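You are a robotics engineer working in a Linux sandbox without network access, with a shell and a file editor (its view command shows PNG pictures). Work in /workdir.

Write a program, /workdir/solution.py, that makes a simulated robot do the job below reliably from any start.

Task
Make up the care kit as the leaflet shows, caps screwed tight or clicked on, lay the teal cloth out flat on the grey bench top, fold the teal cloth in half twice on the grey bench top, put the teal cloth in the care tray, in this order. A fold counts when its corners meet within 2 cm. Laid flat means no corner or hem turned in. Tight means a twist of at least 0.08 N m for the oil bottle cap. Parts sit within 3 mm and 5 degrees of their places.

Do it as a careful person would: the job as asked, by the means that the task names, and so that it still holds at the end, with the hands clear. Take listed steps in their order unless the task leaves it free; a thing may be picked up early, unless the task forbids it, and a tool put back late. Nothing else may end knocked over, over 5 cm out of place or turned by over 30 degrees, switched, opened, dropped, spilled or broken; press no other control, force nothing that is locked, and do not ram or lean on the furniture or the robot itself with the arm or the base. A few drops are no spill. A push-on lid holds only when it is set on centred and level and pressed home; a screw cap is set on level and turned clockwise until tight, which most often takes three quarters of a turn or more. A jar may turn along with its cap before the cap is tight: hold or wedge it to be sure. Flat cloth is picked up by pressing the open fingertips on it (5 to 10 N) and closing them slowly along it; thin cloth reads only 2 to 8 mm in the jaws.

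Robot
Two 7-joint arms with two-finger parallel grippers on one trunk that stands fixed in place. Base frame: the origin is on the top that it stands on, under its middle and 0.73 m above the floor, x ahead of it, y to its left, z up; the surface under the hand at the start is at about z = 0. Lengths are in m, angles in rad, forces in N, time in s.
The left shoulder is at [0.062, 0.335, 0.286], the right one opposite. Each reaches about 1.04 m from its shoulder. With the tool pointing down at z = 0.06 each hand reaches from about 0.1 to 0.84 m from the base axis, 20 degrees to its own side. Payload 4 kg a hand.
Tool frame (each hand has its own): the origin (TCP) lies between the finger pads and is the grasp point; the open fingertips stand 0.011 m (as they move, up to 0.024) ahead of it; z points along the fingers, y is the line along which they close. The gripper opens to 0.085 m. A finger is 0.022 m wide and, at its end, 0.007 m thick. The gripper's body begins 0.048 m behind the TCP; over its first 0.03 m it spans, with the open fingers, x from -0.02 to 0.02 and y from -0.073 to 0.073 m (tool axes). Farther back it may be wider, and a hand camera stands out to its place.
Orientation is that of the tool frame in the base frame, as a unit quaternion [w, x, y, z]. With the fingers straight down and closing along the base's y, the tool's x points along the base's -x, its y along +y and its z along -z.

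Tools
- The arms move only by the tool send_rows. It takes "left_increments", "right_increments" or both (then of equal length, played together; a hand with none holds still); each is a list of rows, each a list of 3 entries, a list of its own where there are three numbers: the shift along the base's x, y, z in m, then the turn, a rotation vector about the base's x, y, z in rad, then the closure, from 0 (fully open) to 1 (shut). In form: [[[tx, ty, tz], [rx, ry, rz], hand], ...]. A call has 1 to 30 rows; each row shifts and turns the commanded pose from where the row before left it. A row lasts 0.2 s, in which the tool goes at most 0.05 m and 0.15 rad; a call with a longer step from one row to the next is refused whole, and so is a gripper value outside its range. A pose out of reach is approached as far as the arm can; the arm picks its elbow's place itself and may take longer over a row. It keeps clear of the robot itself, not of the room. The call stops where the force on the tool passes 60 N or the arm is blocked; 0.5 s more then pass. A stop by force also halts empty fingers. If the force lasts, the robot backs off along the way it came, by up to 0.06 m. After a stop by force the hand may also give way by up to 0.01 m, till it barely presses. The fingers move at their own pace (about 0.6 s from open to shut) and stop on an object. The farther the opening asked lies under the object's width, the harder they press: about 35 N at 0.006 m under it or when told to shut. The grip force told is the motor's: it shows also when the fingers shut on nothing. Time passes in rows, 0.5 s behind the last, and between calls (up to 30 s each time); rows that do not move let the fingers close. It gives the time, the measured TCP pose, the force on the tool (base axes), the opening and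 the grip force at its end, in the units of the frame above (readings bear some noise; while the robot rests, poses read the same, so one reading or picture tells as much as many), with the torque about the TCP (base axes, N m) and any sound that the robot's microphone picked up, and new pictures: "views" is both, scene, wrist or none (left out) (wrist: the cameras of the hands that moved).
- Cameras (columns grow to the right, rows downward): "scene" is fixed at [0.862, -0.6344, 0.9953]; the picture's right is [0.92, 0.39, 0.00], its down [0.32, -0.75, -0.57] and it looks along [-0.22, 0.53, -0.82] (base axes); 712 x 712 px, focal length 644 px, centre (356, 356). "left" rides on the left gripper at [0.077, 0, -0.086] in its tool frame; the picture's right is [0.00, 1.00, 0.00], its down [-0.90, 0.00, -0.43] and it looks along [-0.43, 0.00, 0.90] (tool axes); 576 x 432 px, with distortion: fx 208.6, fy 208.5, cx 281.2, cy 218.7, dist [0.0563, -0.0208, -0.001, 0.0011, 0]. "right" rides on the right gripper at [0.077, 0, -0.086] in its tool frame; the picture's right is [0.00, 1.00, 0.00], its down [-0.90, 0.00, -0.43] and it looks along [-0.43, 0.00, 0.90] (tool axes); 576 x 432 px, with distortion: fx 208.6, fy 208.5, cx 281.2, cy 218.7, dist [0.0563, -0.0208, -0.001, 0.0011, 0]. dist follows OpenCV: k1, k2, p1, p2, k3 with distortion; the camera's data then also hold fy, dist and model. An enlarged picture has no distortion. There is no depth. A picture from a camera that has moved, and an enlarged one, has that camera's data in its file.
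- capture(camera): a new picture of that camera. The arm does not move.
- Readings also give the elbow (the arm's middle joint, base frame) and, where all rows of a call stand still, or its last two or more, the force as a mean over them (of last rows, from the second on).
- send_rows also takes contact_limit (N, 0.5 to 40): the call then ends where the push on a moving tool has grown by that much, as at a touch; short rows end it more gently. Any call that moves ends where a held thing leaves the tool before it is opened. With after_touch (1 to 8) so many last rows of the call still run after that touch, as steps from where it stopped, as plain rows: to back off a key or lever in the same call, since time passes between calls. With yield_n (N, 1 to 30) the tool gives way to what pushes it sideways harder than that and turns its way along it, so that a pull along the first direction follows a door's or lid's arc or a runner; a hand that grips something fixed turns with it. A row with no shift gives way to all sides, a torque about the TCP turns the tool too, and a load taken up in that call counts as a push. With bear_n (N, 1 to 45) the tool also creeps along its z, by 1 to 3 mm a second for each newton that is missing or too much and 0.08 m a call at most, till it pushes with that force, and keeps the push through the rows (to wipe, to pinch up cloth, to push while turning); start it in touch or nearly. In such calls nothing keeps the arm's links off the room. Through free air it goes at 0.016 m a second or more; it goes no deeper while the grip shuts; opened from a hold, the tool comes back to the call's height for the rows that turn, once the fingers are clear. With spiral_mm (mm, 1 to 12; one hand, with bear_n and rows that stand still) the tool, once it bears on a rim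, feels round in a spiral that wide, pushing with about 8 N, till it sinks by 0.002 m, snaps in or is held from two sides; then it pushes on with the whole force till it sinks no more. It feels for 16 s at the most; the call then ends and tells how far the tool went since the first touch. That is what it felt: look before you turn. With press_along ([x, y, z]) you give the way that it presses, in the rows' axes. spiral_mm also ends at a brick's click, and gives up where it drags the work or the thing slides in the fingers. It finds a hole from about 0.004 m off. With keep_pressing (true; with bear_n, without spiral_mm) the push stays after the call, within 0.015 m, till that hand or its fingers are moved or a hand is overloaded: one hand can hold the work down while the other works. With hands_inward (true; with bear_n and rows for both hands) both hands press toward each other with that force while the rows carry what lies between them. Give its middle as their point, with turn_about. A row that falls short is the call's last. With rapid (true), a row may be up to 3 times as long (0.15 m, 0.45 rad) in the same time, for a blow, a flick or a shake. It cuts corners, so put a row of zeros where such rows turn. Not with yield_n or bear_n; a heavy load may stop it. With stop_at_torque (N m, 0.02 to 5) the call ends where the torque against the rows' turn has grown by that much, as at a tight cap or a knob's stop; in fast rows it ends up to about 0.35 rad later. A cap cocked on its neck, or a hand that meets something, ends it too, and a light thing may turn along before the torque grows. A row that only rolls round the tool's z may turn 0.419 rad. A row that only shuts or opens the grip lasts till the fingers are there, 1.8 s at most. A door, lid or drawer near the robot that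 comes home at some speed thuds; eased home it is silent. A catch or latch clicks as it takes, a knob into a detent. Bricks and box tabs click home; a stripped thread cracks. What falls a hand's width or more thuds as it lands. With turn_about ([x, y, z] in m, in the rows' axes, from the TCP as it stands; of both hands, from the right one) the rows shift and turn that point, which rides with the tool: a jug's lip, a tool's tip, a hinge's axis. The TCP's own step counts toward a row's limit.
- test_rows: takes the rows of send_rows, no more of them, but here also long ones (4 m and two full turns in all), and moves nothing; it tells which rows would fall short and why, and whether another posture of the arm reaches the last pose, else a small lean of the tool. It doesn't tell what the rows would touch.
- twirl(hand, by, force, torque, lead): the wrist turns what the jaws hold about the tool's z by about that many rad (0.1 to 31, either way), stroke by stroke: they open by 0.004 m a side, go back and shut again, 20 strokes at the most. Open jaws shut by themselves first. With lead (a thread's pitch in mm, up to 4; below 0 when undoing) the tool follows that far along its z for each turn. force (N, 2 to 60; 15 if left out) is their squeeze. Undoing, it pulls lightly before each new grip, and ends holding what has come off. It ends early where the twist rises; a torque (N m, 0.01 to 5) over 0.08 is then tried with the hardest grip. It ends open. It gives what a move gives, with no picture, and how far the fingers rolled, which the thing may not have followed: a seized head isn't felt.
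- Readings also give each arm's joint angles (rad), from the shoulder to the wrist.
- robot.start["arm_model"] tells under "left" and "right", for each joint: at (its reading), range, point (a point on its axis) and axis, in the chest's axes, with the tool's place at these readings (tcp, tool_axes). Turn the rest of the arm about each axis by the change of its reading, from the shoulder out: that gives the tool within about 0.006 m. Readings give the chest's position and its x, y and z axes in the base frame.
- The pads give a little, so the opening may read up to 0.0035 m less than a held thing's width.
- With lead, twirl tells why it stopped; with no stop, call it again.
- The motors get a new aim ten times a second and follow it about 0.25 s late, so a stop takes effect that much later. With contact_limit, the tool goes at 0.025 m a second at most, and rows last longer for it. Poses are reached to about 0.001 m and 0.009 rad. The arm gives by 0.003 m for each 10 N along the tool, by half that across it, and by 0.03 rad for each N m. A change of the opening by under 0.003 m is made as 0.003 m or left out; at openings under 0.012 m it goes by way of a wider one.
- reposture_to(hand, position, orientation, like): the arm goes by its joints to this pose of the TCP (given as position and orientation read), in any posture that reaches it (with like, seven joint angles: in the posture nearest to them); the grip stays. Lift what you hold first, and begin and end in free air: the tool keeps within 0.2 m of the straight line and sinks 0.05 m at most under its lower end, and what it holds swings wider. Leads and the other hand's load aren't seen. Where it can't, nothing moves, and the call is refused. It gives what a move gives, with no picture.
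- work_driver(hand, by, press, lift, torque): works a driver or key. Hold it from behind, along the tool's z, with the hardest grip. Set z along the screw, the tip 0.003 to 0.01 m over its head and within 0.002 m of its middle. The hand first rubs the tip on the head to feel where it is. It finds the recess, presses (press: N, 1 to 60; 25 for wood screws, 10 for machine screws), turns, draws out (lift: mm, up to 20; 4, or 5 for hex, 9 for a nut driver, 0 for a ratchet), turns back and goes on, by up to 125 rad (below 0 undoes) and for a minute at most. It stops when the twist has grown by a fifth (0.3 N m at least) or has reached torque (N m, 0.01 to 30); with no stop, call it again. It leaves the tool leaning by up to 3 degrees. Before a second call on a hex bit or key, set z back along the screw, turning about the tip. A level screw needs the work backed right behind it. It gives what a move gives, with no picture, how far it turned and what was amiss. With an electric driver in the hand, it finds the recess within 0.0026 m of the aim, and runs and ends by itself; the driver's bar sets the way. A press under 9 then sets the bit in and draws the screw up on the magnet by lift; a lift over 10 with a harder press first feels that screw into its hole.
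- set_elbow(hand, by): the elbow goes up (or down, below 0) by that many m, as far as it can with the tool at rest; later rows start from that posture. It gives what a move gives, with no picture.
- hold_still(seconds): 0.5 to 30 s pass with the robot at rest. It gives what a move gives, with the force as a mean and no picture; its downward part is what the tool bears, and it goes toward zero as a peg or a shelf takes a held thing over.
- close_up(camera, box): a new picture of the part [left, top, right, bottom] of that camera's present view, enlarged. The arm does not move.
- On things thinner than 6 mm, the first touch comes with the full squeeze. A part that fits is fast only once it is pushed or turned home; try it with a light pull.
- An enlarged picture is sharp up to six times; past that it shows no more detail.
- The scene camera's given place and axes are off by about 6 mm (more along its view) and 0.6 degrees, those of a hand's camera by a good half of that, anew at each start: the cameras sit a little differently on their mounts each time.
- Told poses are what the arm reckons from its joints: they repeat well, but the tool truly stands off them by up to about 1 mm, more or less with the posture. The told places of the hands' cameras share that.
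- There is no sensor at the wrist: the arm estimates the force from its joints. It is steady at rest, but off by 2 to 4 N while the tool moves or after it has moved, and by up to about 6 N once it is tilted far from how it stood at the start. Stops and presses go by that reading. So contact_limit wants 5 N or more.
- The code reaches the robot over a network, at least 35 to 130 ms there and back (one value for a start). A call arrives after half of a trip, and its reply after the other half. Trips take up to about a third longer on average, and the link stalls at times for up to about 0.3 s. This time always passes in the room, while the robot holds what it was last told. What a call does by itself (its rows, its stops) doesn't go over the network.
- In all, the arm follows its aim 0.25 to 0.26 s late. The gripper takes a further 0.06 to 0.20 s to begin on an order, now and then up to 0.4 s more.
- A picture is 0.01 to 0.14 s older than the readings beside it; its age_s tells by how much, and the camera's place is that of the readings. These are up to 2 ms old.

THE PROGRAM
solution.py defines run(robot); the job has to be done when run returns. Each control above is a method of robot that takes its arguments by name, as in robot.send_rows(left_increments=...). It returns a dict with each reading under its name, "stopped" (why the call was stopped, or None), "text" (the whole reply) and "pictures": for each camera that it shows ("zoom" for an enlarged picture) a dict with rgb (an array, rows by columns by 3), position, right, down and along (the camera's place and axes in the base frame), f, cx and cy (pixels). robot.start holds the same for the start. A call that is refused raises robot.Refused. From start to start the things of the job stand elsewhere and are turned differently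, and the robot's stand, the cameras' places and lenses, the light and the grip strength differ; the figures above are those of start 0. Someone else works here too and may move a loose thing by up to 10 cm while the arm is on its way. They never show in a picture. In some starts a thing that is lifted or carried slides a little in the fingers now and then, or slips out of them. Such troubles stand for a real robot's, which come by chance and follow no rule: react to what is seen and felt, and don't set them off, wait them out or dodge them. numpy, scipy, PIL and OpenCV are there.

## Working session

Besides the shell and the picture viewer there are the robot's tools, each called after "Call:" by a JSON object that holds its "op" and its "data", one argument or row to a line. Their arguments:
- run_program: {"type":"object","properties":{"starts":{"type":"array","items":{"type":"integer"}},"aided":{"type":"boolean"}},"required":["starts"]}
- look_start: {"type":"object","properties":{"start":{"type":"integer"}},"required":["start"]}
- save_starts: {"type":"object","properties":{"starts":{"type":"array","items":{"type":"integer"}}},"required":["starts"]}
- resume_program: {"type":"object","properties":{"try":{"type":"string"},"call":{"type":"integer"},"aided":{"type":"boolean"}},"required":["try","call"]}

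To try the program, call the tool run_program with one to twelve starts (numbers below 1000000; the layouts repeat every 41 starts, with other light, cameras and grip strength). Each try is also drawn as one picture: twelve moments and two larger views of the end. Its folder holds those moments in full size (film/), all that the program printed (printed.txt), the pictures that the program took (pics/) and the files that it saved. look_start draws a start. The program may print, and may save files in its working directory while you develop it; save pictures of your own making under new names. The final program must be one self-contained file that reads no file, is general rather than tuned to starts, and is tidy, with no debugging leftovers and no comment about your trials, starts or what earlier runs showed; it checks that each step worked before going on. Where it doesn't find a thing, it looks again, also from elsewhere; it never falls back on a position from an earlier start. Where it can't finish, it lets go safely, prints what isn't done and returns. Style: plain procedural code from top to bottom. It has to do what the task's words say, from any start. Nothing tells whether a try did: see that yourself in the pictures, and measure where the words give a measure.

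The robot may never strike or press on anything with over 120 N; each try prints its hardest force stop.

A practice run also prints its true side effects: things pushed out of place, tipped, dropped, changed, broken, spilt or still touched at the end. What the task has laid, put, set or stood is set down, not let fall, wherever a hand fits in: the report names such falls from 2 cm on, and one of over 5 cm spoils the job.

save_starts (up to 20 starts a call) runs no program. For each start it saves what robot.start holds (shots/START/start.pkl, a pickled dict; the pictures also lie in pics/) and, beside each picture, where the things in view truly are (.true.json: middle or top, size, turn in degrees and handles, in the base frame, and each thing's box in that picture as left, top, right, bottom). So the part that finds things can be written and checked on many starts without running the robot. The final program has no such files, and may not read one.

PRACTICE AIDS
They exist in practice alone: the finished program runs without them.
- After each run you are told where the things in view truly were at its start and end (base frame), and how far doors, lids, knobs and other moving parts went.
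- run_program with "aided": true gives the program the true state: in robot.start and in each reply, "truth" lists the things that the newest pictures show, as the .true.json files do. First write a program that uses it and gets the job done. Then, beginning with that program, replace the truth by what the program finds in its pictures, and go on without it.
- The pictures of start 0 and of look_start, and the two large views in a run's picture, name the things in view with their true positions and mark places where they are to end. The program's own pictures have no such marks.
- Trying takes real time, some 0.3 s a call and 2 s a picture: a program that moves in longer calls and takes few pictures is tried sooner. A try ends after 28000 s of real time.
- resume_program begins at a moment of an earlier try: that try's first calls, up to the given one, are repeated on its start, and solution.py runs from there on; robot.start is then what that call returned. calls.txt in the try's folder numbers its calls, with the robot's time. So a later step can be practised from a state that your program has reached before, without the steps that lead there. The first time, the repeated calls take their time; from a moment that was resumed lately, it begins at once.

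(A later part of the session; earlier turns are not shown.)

```bash
cd /workdir && grep -h "stopped in row" runs/032_start*/log.txt | sed 's/.*stopped in row/stopped in row/' | cut -c1-200 | sed 's/[0-9.]\+/N/g' | sort | uniq -c | sort -rn | head; grep -h "stopped in row" runs/032_start7/log.txt | head -2 | sed 's/.*stopped in row/stopped in row/'; grep -c GAPS runs/032_start*/log.txt | tr '\n' ' '; grep -c "STAGE under" runs/032_start*/log.txt | tr '\n' ' '; grep -B3 -A2 "passed its limit" runs/032_start1/log.txt | cut -c1-330 | head -12
```

```text
    103 stopped in row N (right hand): the force on the tool changed by as much as was asked; the commanded pose now lies on the row's line, as far along as the tool got
     81 stopped in row N (left hand): the force on the tool changed by as much as was asked; the commanded pose now lies on the row's line, as far along as the tool got
      9 stopped in row N (left hand): the force on the tool passed its limit at N N (the readings are from after the stop); the commanded pose is now the measured one
      1 stopped in row N (left hand): the arm was blocked (upper arm on something outside); the commanded pose is now the measured one
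stopped in row 7 (left hand): the force on the tool changed by as much as was asked; the commanded pose now lies on the row's line, as far along as the tool got
stopped in row 7 (right hand): the force on the tool changed by as much as was asked; the commanded pose now lies on the row's line, as far along as the tool got
runs/032_start0/log.txt:6 runs/032_start1/log.txt:8 runs/032_start11/log.txt:6 runs/032_start13/log.txt:8 runs/032_start15/log.txt:7 runs/032_start19/log.txt:8 runs/032_start2/log.txt:6 runs/032_start25/log.txt:8 runs/032_start3/log.txt:6 runs/032_start7/log.txt:7 runs/032_start8/log.txt:7 runs/032_start9/log.txt:7 runs/032_start0/log.txt:0 runs/032_start1/log.txt:0 runs/032_start11/log.txt:0 runs/032_start13/log.txt:0 runs/032_start15/log.txt:0 runs/032_start19/log.txt:0 runs/032_start2/log.txt:0 runs/032_start25/log.txt:0 runs/032_start3/log.txt:1 runs/032_start7/log.txt:0 runs/032_start8/log.txt:0 runs/032_start9/log.txt:0 ELBOW [0.4441, 0.3457, 0.458] [0.4441, 0.3457, 0.458] [0.0002, 0.0009, 0.0017]
  mv t=310.0 w=758 (l 3 [0.7432, 0.0522, 0.0352] e [0.8, 1.5, 2.5] gap 0.0853 0.1 F [6.1, -0.1, 1.3] q7 0.672 ) (r 3 [0.7432, -0.2305, 0.0321] e [0.8, 0.9, -0.6] gap 0.0853 0.2 F [-0.1, -1.8, 1.9] q7 -2.258 ) hardest press of base, trunk or arm so far: 49 N
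  mv t=311.5 w=761 (l 3 [0.7453, 0.04, 0.0243] e [-2.8, 26.8, 24.1] gap 0.0853 0.0 F [8.0, -5.6, -2.7] q7 0.665 OFF) (r 3 [0.7451, -0.2173, 0.022] e [-3.0, -23.5, 21.8] gap 0.0853 0.1 F [3.1, 1.2, -1.9] q7 -2.251 OFF) hardest press of base, trunk or arm so far: 49 N stopped in row 2 (left hand): the force on the tool changed by 
  mv t=312.5 w=764 (l 6 [0.7415, 0.0637, 0.0416] e [46.6, -39.5, -170.5] gap 0.0853 0.0 F [3.6, -3.4, -0.9] q7 0.691 OFF) (r 6 [0.7409, -0.2507, 0.0452] e [46.0, 33.1, -166.9] gap 0.0856 0.3 F [-0.8, -1.4, 1.6] q7 -2.258 OFF) hardest press of base, trunk or arm so far: 49 N stops so far: 1, the hardest at 60 N stopped in row 3 (
  mv t=319.1 w=773 (l 26 [0.5222, -0.0302, 0.344] e [1.2, -0.2, 0.0] gap 0.0853 0.1 F [1.5, -0.6, -2.1] q7 -0.557 ) (r 26 [0.4198, -0.4473, 0.2784] e [-0.2, 2.7, -1.6] gap 0.0853 0.0 F [-0.2, -0.4, -1.6] q7 0.401 ) hardest press of base, trunk or arm so far: 49 N stops so far: 1, the hardest at 60 N
  snap 31 left
```

```bash
cd /workdir && for s in 0 1 2 3 9 11 15 19 25 13 8; do echo == $s; grep -A3 "^CLAMP" runs/032_start$s/log.txt | grep -v "^--" > /dev/null; awk '/^ELBOW/{n=3} n>0&&/^  mv/{print; n--}' runs/032_start$s/log.txt | head -2 | sed 's/q7 [-0-9.]*//g; s/gap [0-9.]* [0-9.]*//g; s/hardest press of base, trunk or arm so far/HP/; s/the force on the tool//' | cut -c6-270; done; grep -B6 -A12 "STAGE under" runs/032_start3/log.txt | cut -c1-260
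```

```text
== 0
t=180.8 w=540 (l 3 [0.7408, 0.0646, 0.033] e [2.5, 0.7, 1.9]  F [5.0, -0.2, 2.1]  ) (r 3 [0.7369, -0.2415, 0.0361] e [3.1, 0.7, 6.4]  F [3.4, -3.7, 6.3]  )
t=181.9 w=541 (l 3 [0.7418, 0.0604, 0.0301] e [-3.1, 38.6, 25.2]  F [1.9, -1.3, -1.2]  OFF) (r 3 [0.7387, -0.238, 0.0316] e [-3.4, -37.9, 27.6]  F [-4.1, -0.6, 0.4]  OFF) stopped in row 1 (right hand):  changed by as much as was asked; the commanded pose now lies o
== 1
t=210.4 w=582 (l 3 [0.7434, 0.0547, 0.0332] e [1.0, -0.2, 0.5]  F [5.6, -1.1, 0.9]  ) (r 3 [0.7429, -0.2323, 0.0333] e [0.5, 0.1, 0.6]  F [-0.3, 0.2, 1.7]  ) HP: 49 N
t=212.1 w=587 (l 3 [0.7456, 0.0393, 0.0208] e [-2.5, 22.0, 20.6]  F [7.3, -1.7, 0.8]  OFF) (r 3 [0.7455, -0.2175, 0.0207] e [-2.6, -22.6, 20.5]  F [1.2, 1.5, 2.5]  OFF) HP: 49 N stopped in row 2 (right hand):  changed by as much as was asked; the commanded pose now
== 2
t=157.0 w=418 (l 3 [0.7431, 0.0534, 0.0335] e [0.7, 0.6, 0.8]  F [1.0, 1.1, -1.0]  ) (r 3 [0.7431, -0.2332, 0.0333] e [0.7, 0.1, 0.6]  F [1.8, -1.9, 3.3]  )
t=159.2 w=424 (l 3 [0.7484, 0.0309, 0.0153] e [0.3, 15.7, 15.1]  F [5.5, -1.7, -1.0]  OFF) (r 3 [0.7479, -0.2098, 0.0151] e [-0.2, -14.1, 14.9]  F [5.4, 0.6, 0.9]  OFF) stopped in row 3 (right hand):  changed by as much as was asked; the commanded pose now lies on 
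== 3
t=200.8 w=552 (l 3 [0.7443, 0.0552, 0.0374] e [1.9, 0.8, 0.7]  F [-4.2, 2.2, -0.9]  ) (r 3 [0.7429, -0.2329, 0.0368] e [0.5, 0.0, 0.1]  F [-2.3, -0.2, 1.3]  )
t=203.2 w=557 (l 3 [0.7488, 0.027, 0.0149] e [0.7, 10.1, 10.7]  F [2.5, 1.9, 1.0]  OFF) (r 3 [0.7483, -0.2046, 0.0133] e [0.2, -9.2, 9.1]  F [2.7, 1.5, 0.5]  ) stopped in row 3 (left hand):  changed by as much as was asked; the commanded pose now lies on the row's 
== 9
t=326.9 w=1263 (l 3 [0.7428, 0.0508, 0.0366] e [0.4, -0.0, -0.1]  F [1.0, 2.4, 4.2]  ) (r 3 [0.7426, -0.2323, 0.0356] e [0.2, -0.1, -1.1]  F [1.7, 0.5, 6.1]  )
t=329.1 w=1268 (l 3 [0.7472, 0.0254, 0.0194] e [-0.9, 12.2, 15.2]  F [4.4, -1.1, 1.0]  OFF) (r 3 [0.7478, -0.2069, 0.0156] e [-0.3, -12.2, 11.4]  F [5.5, 2.7, 3.2]  OFF) stopped in row 3 (right hand):  changed by as much as was asked; the commanded pose now lies on
== 11
t=275.2 w=823 (l 3 [0.7426, 0.0526, 0.0369] e [0.2, -0.2, 0.2]  F [1.8, -2.0, 1.9]  ) (r 3 [0.7426, -0.231, 0.0365] e [0.2, -0.8, -0.2]  F [-0.5, -2.7, 2.5]  )
t=277.7 w=830 (l 3 [0.7491, 0.0241, 0.0138] e [1.0, 8.8, 9.6]  F [4.8, -2.9, 3.1]  ) (r 3 [0.7485, -0.1998, 0.0132] e [0.4, -7.2, 9.0]  F [5.4, 0.5, 1.0]  ) stopped in row 3 (left hand):  changed by as much as was asked; the commanded pose now lies on the row's lin
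== 15
t=246.1 w=748 (l 3 [0.7432, 0.0525, 0.0347] e [0.8, 1.5, 2.0]  F [0.4, 0.6, 3.2]  ) (r 3 [0.7437, -0.2328, 0.0324] e [1.3, -1.3, -0.3]  F [0.0, 0.1, 1.0]  ) HP: 31 N
t=247.4 w=750 (l 3 [0.7444, 0.0446, 0.0294] e [-3.7, 31.2, 29.2]  F [3.0, -1.7, 1.3]  OFF) (r 3 [0.7452, -0.2254, 0.0272] e [-2.9, -31.5, 27.0]  F [2.5, 1.9, 1.6]  OFF) HP: 31 N stopped in row 1 (left hand):  changed by as much as was asked; the commanded pose now 
== 19
t=350.8 w=1086 (l 3 [0.741, 0.0051, 0.0361] e [1.1, 1.2, -0.0]  F [1.5, 1.6, -0.2]  ) (r 3 [0.7393, -0.2833, 0.0376] e [1.8, -2.6, 2.1]  F [0.7, -4.1, 4.1]  )
t=352.5 w=1088 (l 3 [0.7431, -0.0084, 0.0259] e [-3.7, 25.2, 22.0]  F [7.9, -1.1, -1.0]  OFF) (r 3 [0.7427, -0.2699, 0.0287] e [-2.8, -26.8, 25.2]  F [-0.2, -1.6, -0.6]  OFF) stopped in row 2 (right hand):  changed by as much as was asked; the commanded pose now li
== 25
t=339.7 w=1216 (l 3 [0.743, 0.0559, 0.0338] e [0.6, 0.6, 1.1]  F [1.8, -1.8, 3.1]  ) (r 3 [0.7429, -0.2366, 0.0334] e [0.5, -2.6, 0.7]  F [2.0, -6.1, 3.2]  )
t=341.0 w=1219 (l 3 [0.7435, 0.05, 0.0296] e [-4.6, 32.3, 29.4]  F [3.1, -3.0, 0.5]  OFF) (r 3 [0.7435, -0.2273, 0.0285] e [-4.6, -30.8, 28.3]  F [1.7, -4.6, 3.2]  OFF) stopped in row 1 (right hand):  changed by as much as was asked; the commanded pose now lies on 
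== 13
t=231.4 w=717 (l 3 [0.7396, 0.0022, 0.0339] e [3.6, 1.7, 3.5]  F [3.9, 2.2, 5.9]  ) (r 3 [0.7281, -0.3204, 0.0385] e [3.1, -9.1, 12.7]  F [-2.5, -6.7, 16.8]  OFF)
t=235.6 w=721 (l 6 [0.6907, 0.0464, 0.2103] e [-4.2, -2.0, -4.4]  F [0.7, 1.0, 0.8]  ) (r 6 [0.6861, -0.3598, 0.2139] e [-0.2, -0.6, 0.6]  F [-2.0, -0.6, 1.1]  )
== 8
t=236.4 w=768 (l 3 [0.7383, -0.0418, 0.0334] e [4.5, 1.8, 3.7]  F [1.5, -0.8, 3.9]  ) (r 3 [0.7208, -0.3604, 0.0355] e [4.0, -8.6, 14.8]  F [-1.6, -12.0, 19.3]  OFF)
t=240.0 w=773 (l 6 [0.6912, 0.0032, 0.2098] e [-3.7, -1.1, -4.9]  F [-3.0, -1.5, 1.2]  ) (r 6 [0.6807, -0.3992, 0.2093] e [-0.1, 0.6, -2.1]  F [2.9, -2.2, -2.5]  )
CLAMP [[0.757, 0.0368, 0.003], [0.757, -0.2146, 0.003]] 0.085 (0.6624 0.6647) (0.002 0.002)
  mv t=219.2 w=579 (l 26 [0.7347, 0.1002, 0.0776] e [-0.8, 0.5, 1.9] gap 0.0851 0.1 F [-1.8, 0.8, 0.9] q7 0.592 ) (r 26 [0.7362, -0.277, 0.074] e [0.7, 0.5, -1.7] gap 0.0851 0.1 F [-0.3, -1.5, 1.8] q7 -2.283 )
ELBOW [0.4419, 0.384, 0.4541] [0.442, 0.358, 0.4601] [0.0001, -0.0001, 0.0]
  mv t=221.7 w=582 (l 3 [0.7427, 0.0541, 0.0371] e [0.3, -0.5, 0.4] gap 0.0851 0.0 F [-1.4, 1.6, 1.5] q7 0.648 ) (r 3 [0.7434, -0.2326, 0.0351] e [1.0, -0.1, -1.6] gap 0.0851 0.0 F [-1.8, -0.2, 0.2] q7 -2.274 )
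  mv t=225.1 w=589 (l 3 [0.7514, 0.0195, 0.0083] e [3.3, 2.4, 4.1] gap 0.0851 0.4 F [2.2, 6.8, 4.6] q7 0.618 ) (r 3 [0.7505, -0.196, 0.0049] e [2.4, -1.1, 0.7] gap 0.0851 0.3 F [1.7, -2.4, 5.1] q7 -2.278 )
  snap 24 scene
STAGE under 24 ((465 -234 1) (757 -235 4) (761 58 -9) (470 59 1)) (291 292 293 293 411 416)
ELBOW [0.467, 0.309, 0.392] [2.2, 6.8, 4.6] [1.7, -2.4, 5.1]
  mv t=228.3 w=600 (l 13 [0.7548, 0.0536, 0.0207] e [0.0, -1.3, 2.0] gap 0.0016 34.8 F [-4.1, -0.1, 1.4] q7 0.583 ) (r 13 [0.7533, -0.2314, 0.0171] e [-1.5, 1.3, -1.6] gap 0.0016 34.5 F [-1.2, 1.8, 3.3] q7 -2.353 )
GAPS (0.0016 0.0016) ([-4.1, -0.1, 1.4] [-1.2, 1.8, 3.3])
  snap 25 scene
STAGE clamped 25 ((469 -236 1) (756 -231 16) (762 52 21) (472 57 1)) (283 287 291 293 405 411)
  snap 26 left
  snap 27 right
FOLD [[0.757, 0.0368, 0.003], [0.757, -0.2146, 0.003]] [[0.4781, 0.039, 0.013], [0.4696, -0.2129, 0.013]] -0.0064
  mv t=234.1 w=631 (l 17 [0.5374, 0.0589, 0.1076] e [0.7, 1.9, -3.4] gap 0.0016 34.7 F [-2.6, 0.0, 0.5] q7 2.855 ) (r 17 [0.5301, -0.2312, 0.1106] e [0.1, 0.5, -0.4] gap 0.0016 34.6 F [-1.8, 2.6, 0.5] q7 0.096 )
  snap 28 scene
STAGE hang 28 ((469 -236 1) (530 -231 110) (534 55 113) (470 56 1)) (125 129 286 292 313 319)
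  mv t=240.8 w=672 (l 46 [0.4903, 0.0576, 0.0527] e [1.8, -1.1, -0.3] gap 0.0016 34.7 F [-3.1, 1.5, 1.1] q7 -0.202 ) (r 46 [0.4792, -0.2325, 0.0521] e [-1.1, 0.2, -0.9] gap 0.0016 35.2 F [-1.6, 1.5, 1.1] q7 0.883 )
```

View /workdir/runs/032_start7/film.png

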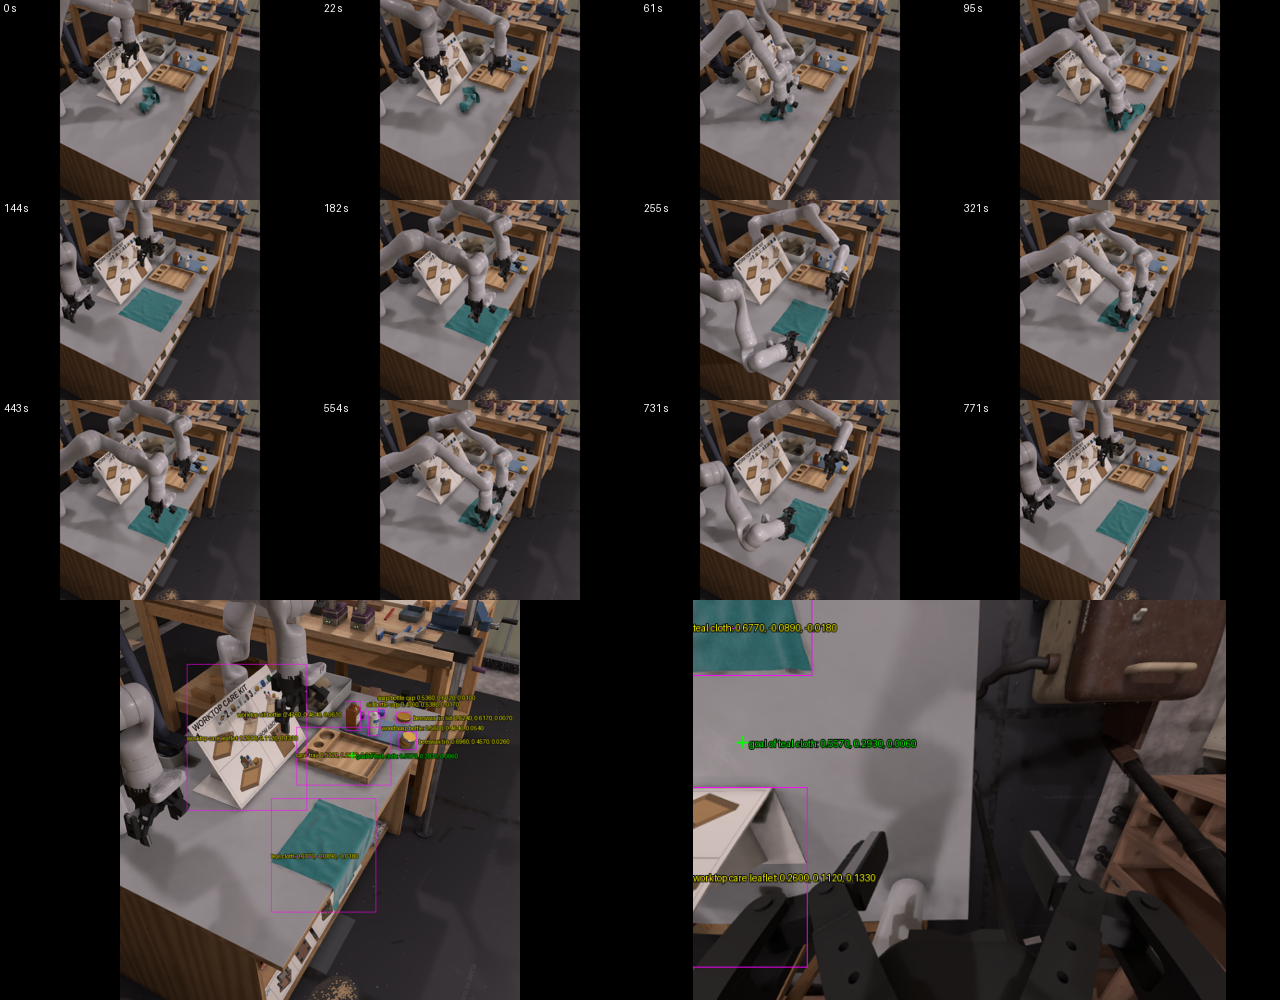

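```bash
cd /workdir && cat src/d_fold.py && cat exp/f4.py exp/f5.py
```

```text
# ---------------------------------------------------------------- folding and stowing the cloth

T = dict(over=0.034, x=0.027, inset=0.02, slant=0.85, mid=1.1, end=1.0, roll0=0.05, r=1.0, deep=0.041, land=0.013, span=0.677)
SIDES = np.array([[1], [-1]])


def corners_from(P, ahead, length=None):
    """The outline's near left, near right, far left and far right corner, the far ones as they would lie at full length."""
    K = four_sides(P)[0]
    K = np.roll(K, 2 - np.argmax((K + np.roll(K, 1, 0)) @ ahead), 0)
    near, far = K[[3, 0]], K[[2, 1]]
    return near, np.array([a + length * unit(b - a) for a, b in zip(near, far)]) if length else far


def slide(far, goal, marks, gap):
    """Presses on the cloth and draws it till the side with these corners runs along y, with its middle at goal.

    marks: for each hand, how far behind that side and how far to the left it presses.
    """
    ahead = unit(np.cross(far[0] - far[1], EZ))
    turn, depth = -bearing(ahead), np.mean([back for back, _ in marks.values()])
    first, last = far.mean(0) - depth * ahead, goal - depth * EX
    arms = {h: rot(-EZ * turn) @ vec(depth - back, left, 0) for h, (back, left) in marks.items()}
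    yaws = {h: easy_yaw(h, first + arm, np.cross(EZ, ahead), turn, last + rot(EZ * turn) @ arm, 0.1 * EX + 2 * arm)
            for h, arm in arms.items()}

    def poses(t):
        outs = {h: rot(EZ * t * turn) @ arm for h, arm in arms.items()}
        return {h: tips_at(h, first + t * (last - first) + out + 0.003 * EZ, yaws[h] + t * turn, gap,
                           making_way(h, unit(out), yaws[h] + t * turn, 0.17 * (h == "right"))) for h, out in outs.items()}
    trace("SLIDE", np.degrees(turn), first, last, [(fits(poses(t)), len(marks) > 1 and arms_apart(poses(t))) for t in (0, 0.5, 1)], np.degrees(list(yaws.values())))
    if not fits(poses(0)) or "left" not in marks and not done(go("left", vec(0.45, 0.4, 0.33))):
        return False
    if done(move(*way_onto(poses(0)))):
        move({"rows": 3}, *[{**poses(t), "speed": 0.075} for t in (0.25, 0.5, 0.75, 1)], {"rows": 1}, bear_n=5)
    lift_off(marks)
    return True


def over_the_edge(P, ahead, layers):
    """Slides the cloth till the side that faces ahead just overhangs the bench's front edge.

    Gives its near corners then and its far ones, which droop and so seem nearer than they are; None if it won't go there.
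    """
    near, far = corners_from(P, ahead)
    length, y = np.linalg.norm(far - near, axis=1).mean(), free_middle()[1] - {1: 0.06, 2: 0.0, 4: 0.0}[layers]
    for _ in range(5):
        near, far = corners_from(P, ahead, length)
        goal = vec(EDGE + T["over"], y, 0)
        if ahead[0] > 0.9 and abs(far[:, 0] - goal[0]).max() < 0.006 and abs(far[:, 1].mean() - y) < 0.03:
            trace("EDGE", near, far, corners_from(P, ahead)[1])
            return near, 0.58 * far + 0.42 * corners_from(P, ahead)[1]
        if layers == 1:
            slid = slide(far, goal + 0.002 * EX, dict(left=(0.065, 0.122), right=(0.065, -0.122)), 0.0)
        elif layers == 2 and abs(bearing((far - near).sum(0))) > 0.25:
            slid = slide(far, vec(EDGE - 0.038, y, 0), dict(left=(0.055, 0), right=(0.238, 0)), OPEN)
        else:
            slid = slide(far, goal + 0.002 * EX, dict(right=(0.07, 0)), OPEN)
        if not slid:
            break
        P, ahead = look_at_cloth(), EX
        show(P, [], "slid%d" % layers)
    return None


def from_the_side(h, p, slant, roll, gap=0.0, way=EX):
    """The pose of a hand that comes in from its side at a slant, rolled about its axis, with its lower fingertip at p."""
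    out = SIDE_OF[h] * np.cross(EZ, way)
    z, up = -out * np.sin(slant) - EZ * np.cos(slant), EZ * np.sin(slant) - out * np.cos(slant)
    x = way * np.cos(roll) + up * np.sin(roll)
    R = np.column_stack([x, np.cross(z, x), z])
    R = leaned(h, p - 0.015 * z, R, EY if p[0] > EDGE - 0.04 else None, T["span"] if h == "left" else 0.685)
    return p + np.sign(R[2, 1]) * R[:, 1] * gap / 2 - reach_of_tips(gap) * R[:, 2], R, gap


def both(points, slant, rolls, gap=0.0, speed=0.12, way=EX):
    """A leg that brings the lower fingertips of the left and the right hand to these points."""
    each = zip(HANDS, points, slant * np.ones(2), rolls * np.ones(2))
    return {"speed": speed, **{h: from_the_side(h, p, s, roll, gap, way) for h, p, s, roll in each}}


def drawn_back(leg, by, speed=0.12):
    return {"speed": speed, **{h: (leg[h][0] - by * leg[h][1][:, 2], *leg[h][1:]) for h in HANDS}}


def take_corners(far, rolls):
    """Takes the overhanging corners by their faces: a finger slips in under each and lifts it as the hand shuts.

    Gives the places of these fingertips, or None with both hands empty and clear.
    """
    points = np.array([vec(EDGE + T["x"], y, 0.003) for y in far[:, 1] - T["inset"] * SIDES[:, 0]])
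    gap = min(OPEN, (points[0, 1] - points[1, 1] - 0.014) / 2 / np.cos(T["slant"]))
    how = T["slant"], rolls + T["roll0"]
    under = both(points - T["deep"] * EZ, *how, gap)
    above = both(points + vec(-0.06, 0, 0.17) + 0.09 * EY * SIDES, *how, gap, 0.24)
    trace("CLAMP", points, gap, [arm_span(h, *under[h][:2]) for h in HANDS], [off_box(under[h][0] + hand_points(gap) @ under[h][1].T, 0 * EZ, np.eye(3), (0, -1, -1), (EDGE, 1, 0)).min() for h in HANDS])
    arrived = done(move(above, drawn_back(under, 0.11, 0.2)))
    if arrived:
        elbow = S["left"]["elbow"]
        note(S["robot"].set_elbow(hand="left", by=0.1))
        trace("ELBOW", elbow, S["left"]["elbow"], S["left"]["p"] - S["left"]["aim"])
        arrived = done(move(drawn_back(under, 0.05))) and done(move(under, contact_limit=14))
    if arrived:
        trace("stage", "under", points.mean(0), np.ptp(points[:, 1]) / 2 + 0.06)
        trace("ELBOW", S["left"]["elbow"], S["left"]["force"], S["right"]["force"])
        shutting = [both(points, *how, g) for g in (*np.linspace(gap, 0.015, 6)[1:], 0)]
        if done(move(both(points, *how, gap, 0.05), *shutting, {"rows": 3})):
            trace("GAPS", [S[h]["gap"] for h in HANDS], [S[h]["force"] for h in HANDS])
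            trace("stage", "clamped", points.mean(0), np.ptp(points[:, 1]) / 2 + 0.06)
            for h in HANDS: snap(h, tips(h), 0.07)
            if all(map(holds, HANDS)):
                return points
        move(both(points, *how, 0.025), {"rows": 2}, both(points - 0.02 * EZ, *how, 0.04, 0.05))
    move({h: (S[h]["p"] + 0.004 * EX - 0.11 * S[h]["R"][:, 2],) for h in HANDS}, above)
    return None


def carry(legs):
    """Plays legs with the cloth in both hands, and tells whether they still have it."""
    return done(move(*legs)) and all(map(holds, HANDS))


def fold(P, ahead, layers):
    """Folds the side that faces ahead over onto the opposite one, and gives the outline then."""
    rolls = vec(0, np.pi)
    for _ in range(4):
        corners = over_the_edge(P, ahead, layers)
        if corners is None:
            break
        near, far = corners
        first = take_corners(far, rolls)
        if first is not None:
            last = near + (far - first) * (1, -1, 0) + T["land"] * EZ
            arc = ((0.09, 0.04, 0.6), (0.25, 0.093, 1.1), (0.43, 0.124, 1.45), (0.61, 0.124, 1.75), (0.79, 0.097, 2.1),
                   (0.92, 0.055, 2.45), (0.985, 0.018, 2.85), (1, 0, 3.08))
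            legs = [both(first + t * (last - first) + height * (T["r"] * EZ - 0.03 * EY * SIDES),
                         np.interp(t, (0, 0.25, 0.9, 1), (T["slant"], T["mid"], T["mid"], T["end"])), rolls + roll) for t, height, roll in arc]
            trace("FOLD", first, last, min(room(np.vstack([leg[h][0] + hand_points(0) @ leg[h][1].T for h in HANDS]), ["bench"]) for leg in legs))
            if carry(legs[:5]):
                trace("stage", "hang", (first + last).mean(0) / 2 + 0.05 * EZ, 0.2)
                if carry(legs[5:]):
                    trace("stage", "laid", last.mean(0) + 0.05 * EX, 0.2)
                    for h in HANDS: snap(h, tips(h), 0.07)
            move(*[both(last + offset, T["end"], rolls + 3.08, 0.02, speed) for offset, speed in (
                (0, 0.12), (0, 0.12), (0, 0.12), (0.035 * EY * SIDES + 0.002 * EZ, 0.06), (0.04 * EY * SIDES + 0.08 * EZ, 0.2))])
            S["trailing"] = -EX
            return look_at_cloth()
        P, ahead = look_at_cloth(), EX
        show(P, [], "missed")
    return P


def ways_in(reach, half):
    """Legs that lay the folded cloth, which hangs so far from the hands, into the tray's compartment; the easiest first."""
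    (c, R), ways = S["tray"], []
    path = ((reach - 0.05, reach + 0.05, 1.45, 0.0), (reach + 0.006, reach + 0.035, 1.45, 0.0), (reach - 0.015, reach - 0.02, 1.2, 0.0),
            (0.045, 0.04, 0.7, 0.0), (0.012, 0.012, 0.3, 0.0), (0, 0, 0.1, 0.0), (0, 0, 0.1, 0.016))
    for way, *slants in itertools.product((R[:, 0], R[:, 1], -R[:, 0], -R[:, 1]), *[(0.75, 0.6, 0.45, 0.3)] * 2):
        if way[0] > 0.3:
            ends = c + R @ vec(0, -0.039, 0.018) + (reach - CLOTH / 4) * way + half * SIDES * np.cross(EZ, way)
            legs = [both(ends - back * way + z * EZ, np.maximum(slants, 0.55 * roll), roll, gap, 0.14, way) for back, z, roll, gap in path]
            hands = [np.array([leg[h][0] + hand_points(leg[h][2]) @ leg[h][1].T for leg in legs[1:]]) for h in HANDS]
            apart = np.linalg.norm(hands[0][2:, :, None] - hands[1][2:, None], axis=3).min()
            spans = [arm_span(h, *legs[-1][h][:2]) for h in HANDS]
            skew = sum(abs(legs[-1][h][1][:, 2] @ way) for h in HANDS)
            cost = skew - sum(slants) + 500 * max(0, 0.003 - room(np.vstack(hands).reshape(-1, 3))) + 200 * max(0, 0.012 - apart)
            ways.append((cost + 50 * max(0, max(spans) - 0.69), legs, slants, bearing(way), room(np.vstack(hands).reshape(-1, 3)), apart, skew))
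    ways = sorted(ways, key=lambda way: way[0])
    trace("WAYSIN", [w[:1] + w[2:] for w in ways[:2]])
    return [way[1] for way in ways]


def stow(P):
    """Lifts the folded cloth by two corners, one of them with all its loose ends, and lays it into the tray."""
    for ahead in (EY, EX, EX, EX):
        corners = over_the_edge(P, ahead, 4)
        if corners is None:
            return False
        near, far = corners
        first = take_corners(far, 0)
        if first is not None:
            break
        P = look_at_cloth()
        show(P, [], "missed")
    else:
        return False
    lift = [both(first - back * EX + z * EZ, T["slant"], roll) for back, z, roll in ((0.02, 0.035, 0.7), (0.08, 0.11, 1.3), (0.11, 0.18, 1.45))]
    options = ways_in((first - near)[:, 0].mean(), norm(first[0] - first[1]) / 2 - 0.002)
    legs = next((legs for legs in options[:6] if reachable(*lift[1:], *legs[1:6:2])), options[0])
    if not carry(lift):
        move(*lift[::-1], both(first - 0.05 * EX + 0.01 * EZ, T["slant"], 0.1), {h: (None, None, 0.03) for h in HANDS})
        lift_off(HANDS)
        return False
    laid = carry(legs[:2] + [{"rows": 3}])
    trace("stage", "hang", S["tray"][0] + 0.07 * EZ, 0.18)
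    laid = carry(legs[2:6]) and laid
    trace("stage", "laid", S["tray"][0], 0.16)
    for h in HANDS: snap(h, tips(h), 0.07)
    move(legs[6], {"rows": 2}, drawn_back(legs[6], 0.04, 0.06), drawn_back(legs[6], 0.12, 0.2))
    return laid
def seen(P,text,r=0.2):
    show(P,[],text); snap('left',P.mean(0),r,0.0); return P
def chain(P):
    P=seen(fold(P,EX,1),'fold1'); lies_folded(P,CLOTH,CLOTH/2)
    if not 0.44<spread(P)<0.6: return
    P=seen(fold(P,EY,2),'fold2',0.12); lies_folded(P,CLOTH/2,CLOTH/2)
    if not 0.2<spread(P)<0.32: return
    if stow(P):
        P=seen(look_at_cloth(S['tray'][0]-0.035*S['tray'][1][:,1],0.01),'end',0.12); lies_folded(P,CLOTH/2,CLOTH/2)
def run(robot):
    dev_begin(robot); S['wall']=1500; S['trailing']=EY
    sid=S['sid']
    if sid in (0,7,13,8): T.update(slant=1.0,deep=0.038,x=0.027,over=0.036)
    if sid in (3,9,19,11): T.update(over=0.031,deep=0.037,r=0.92)
    log('T',T)
    try:
        ready_arms(); calibrate_left()
        S['things']={n:seat_of(n) for n in NAMES}
        while True:
            P=open_cloth(); show(P,[],'flat')
            chain(P)
    except Enough: pass
    except Failed as e:
        log('FAILED',e); print('FAILED',e)
```

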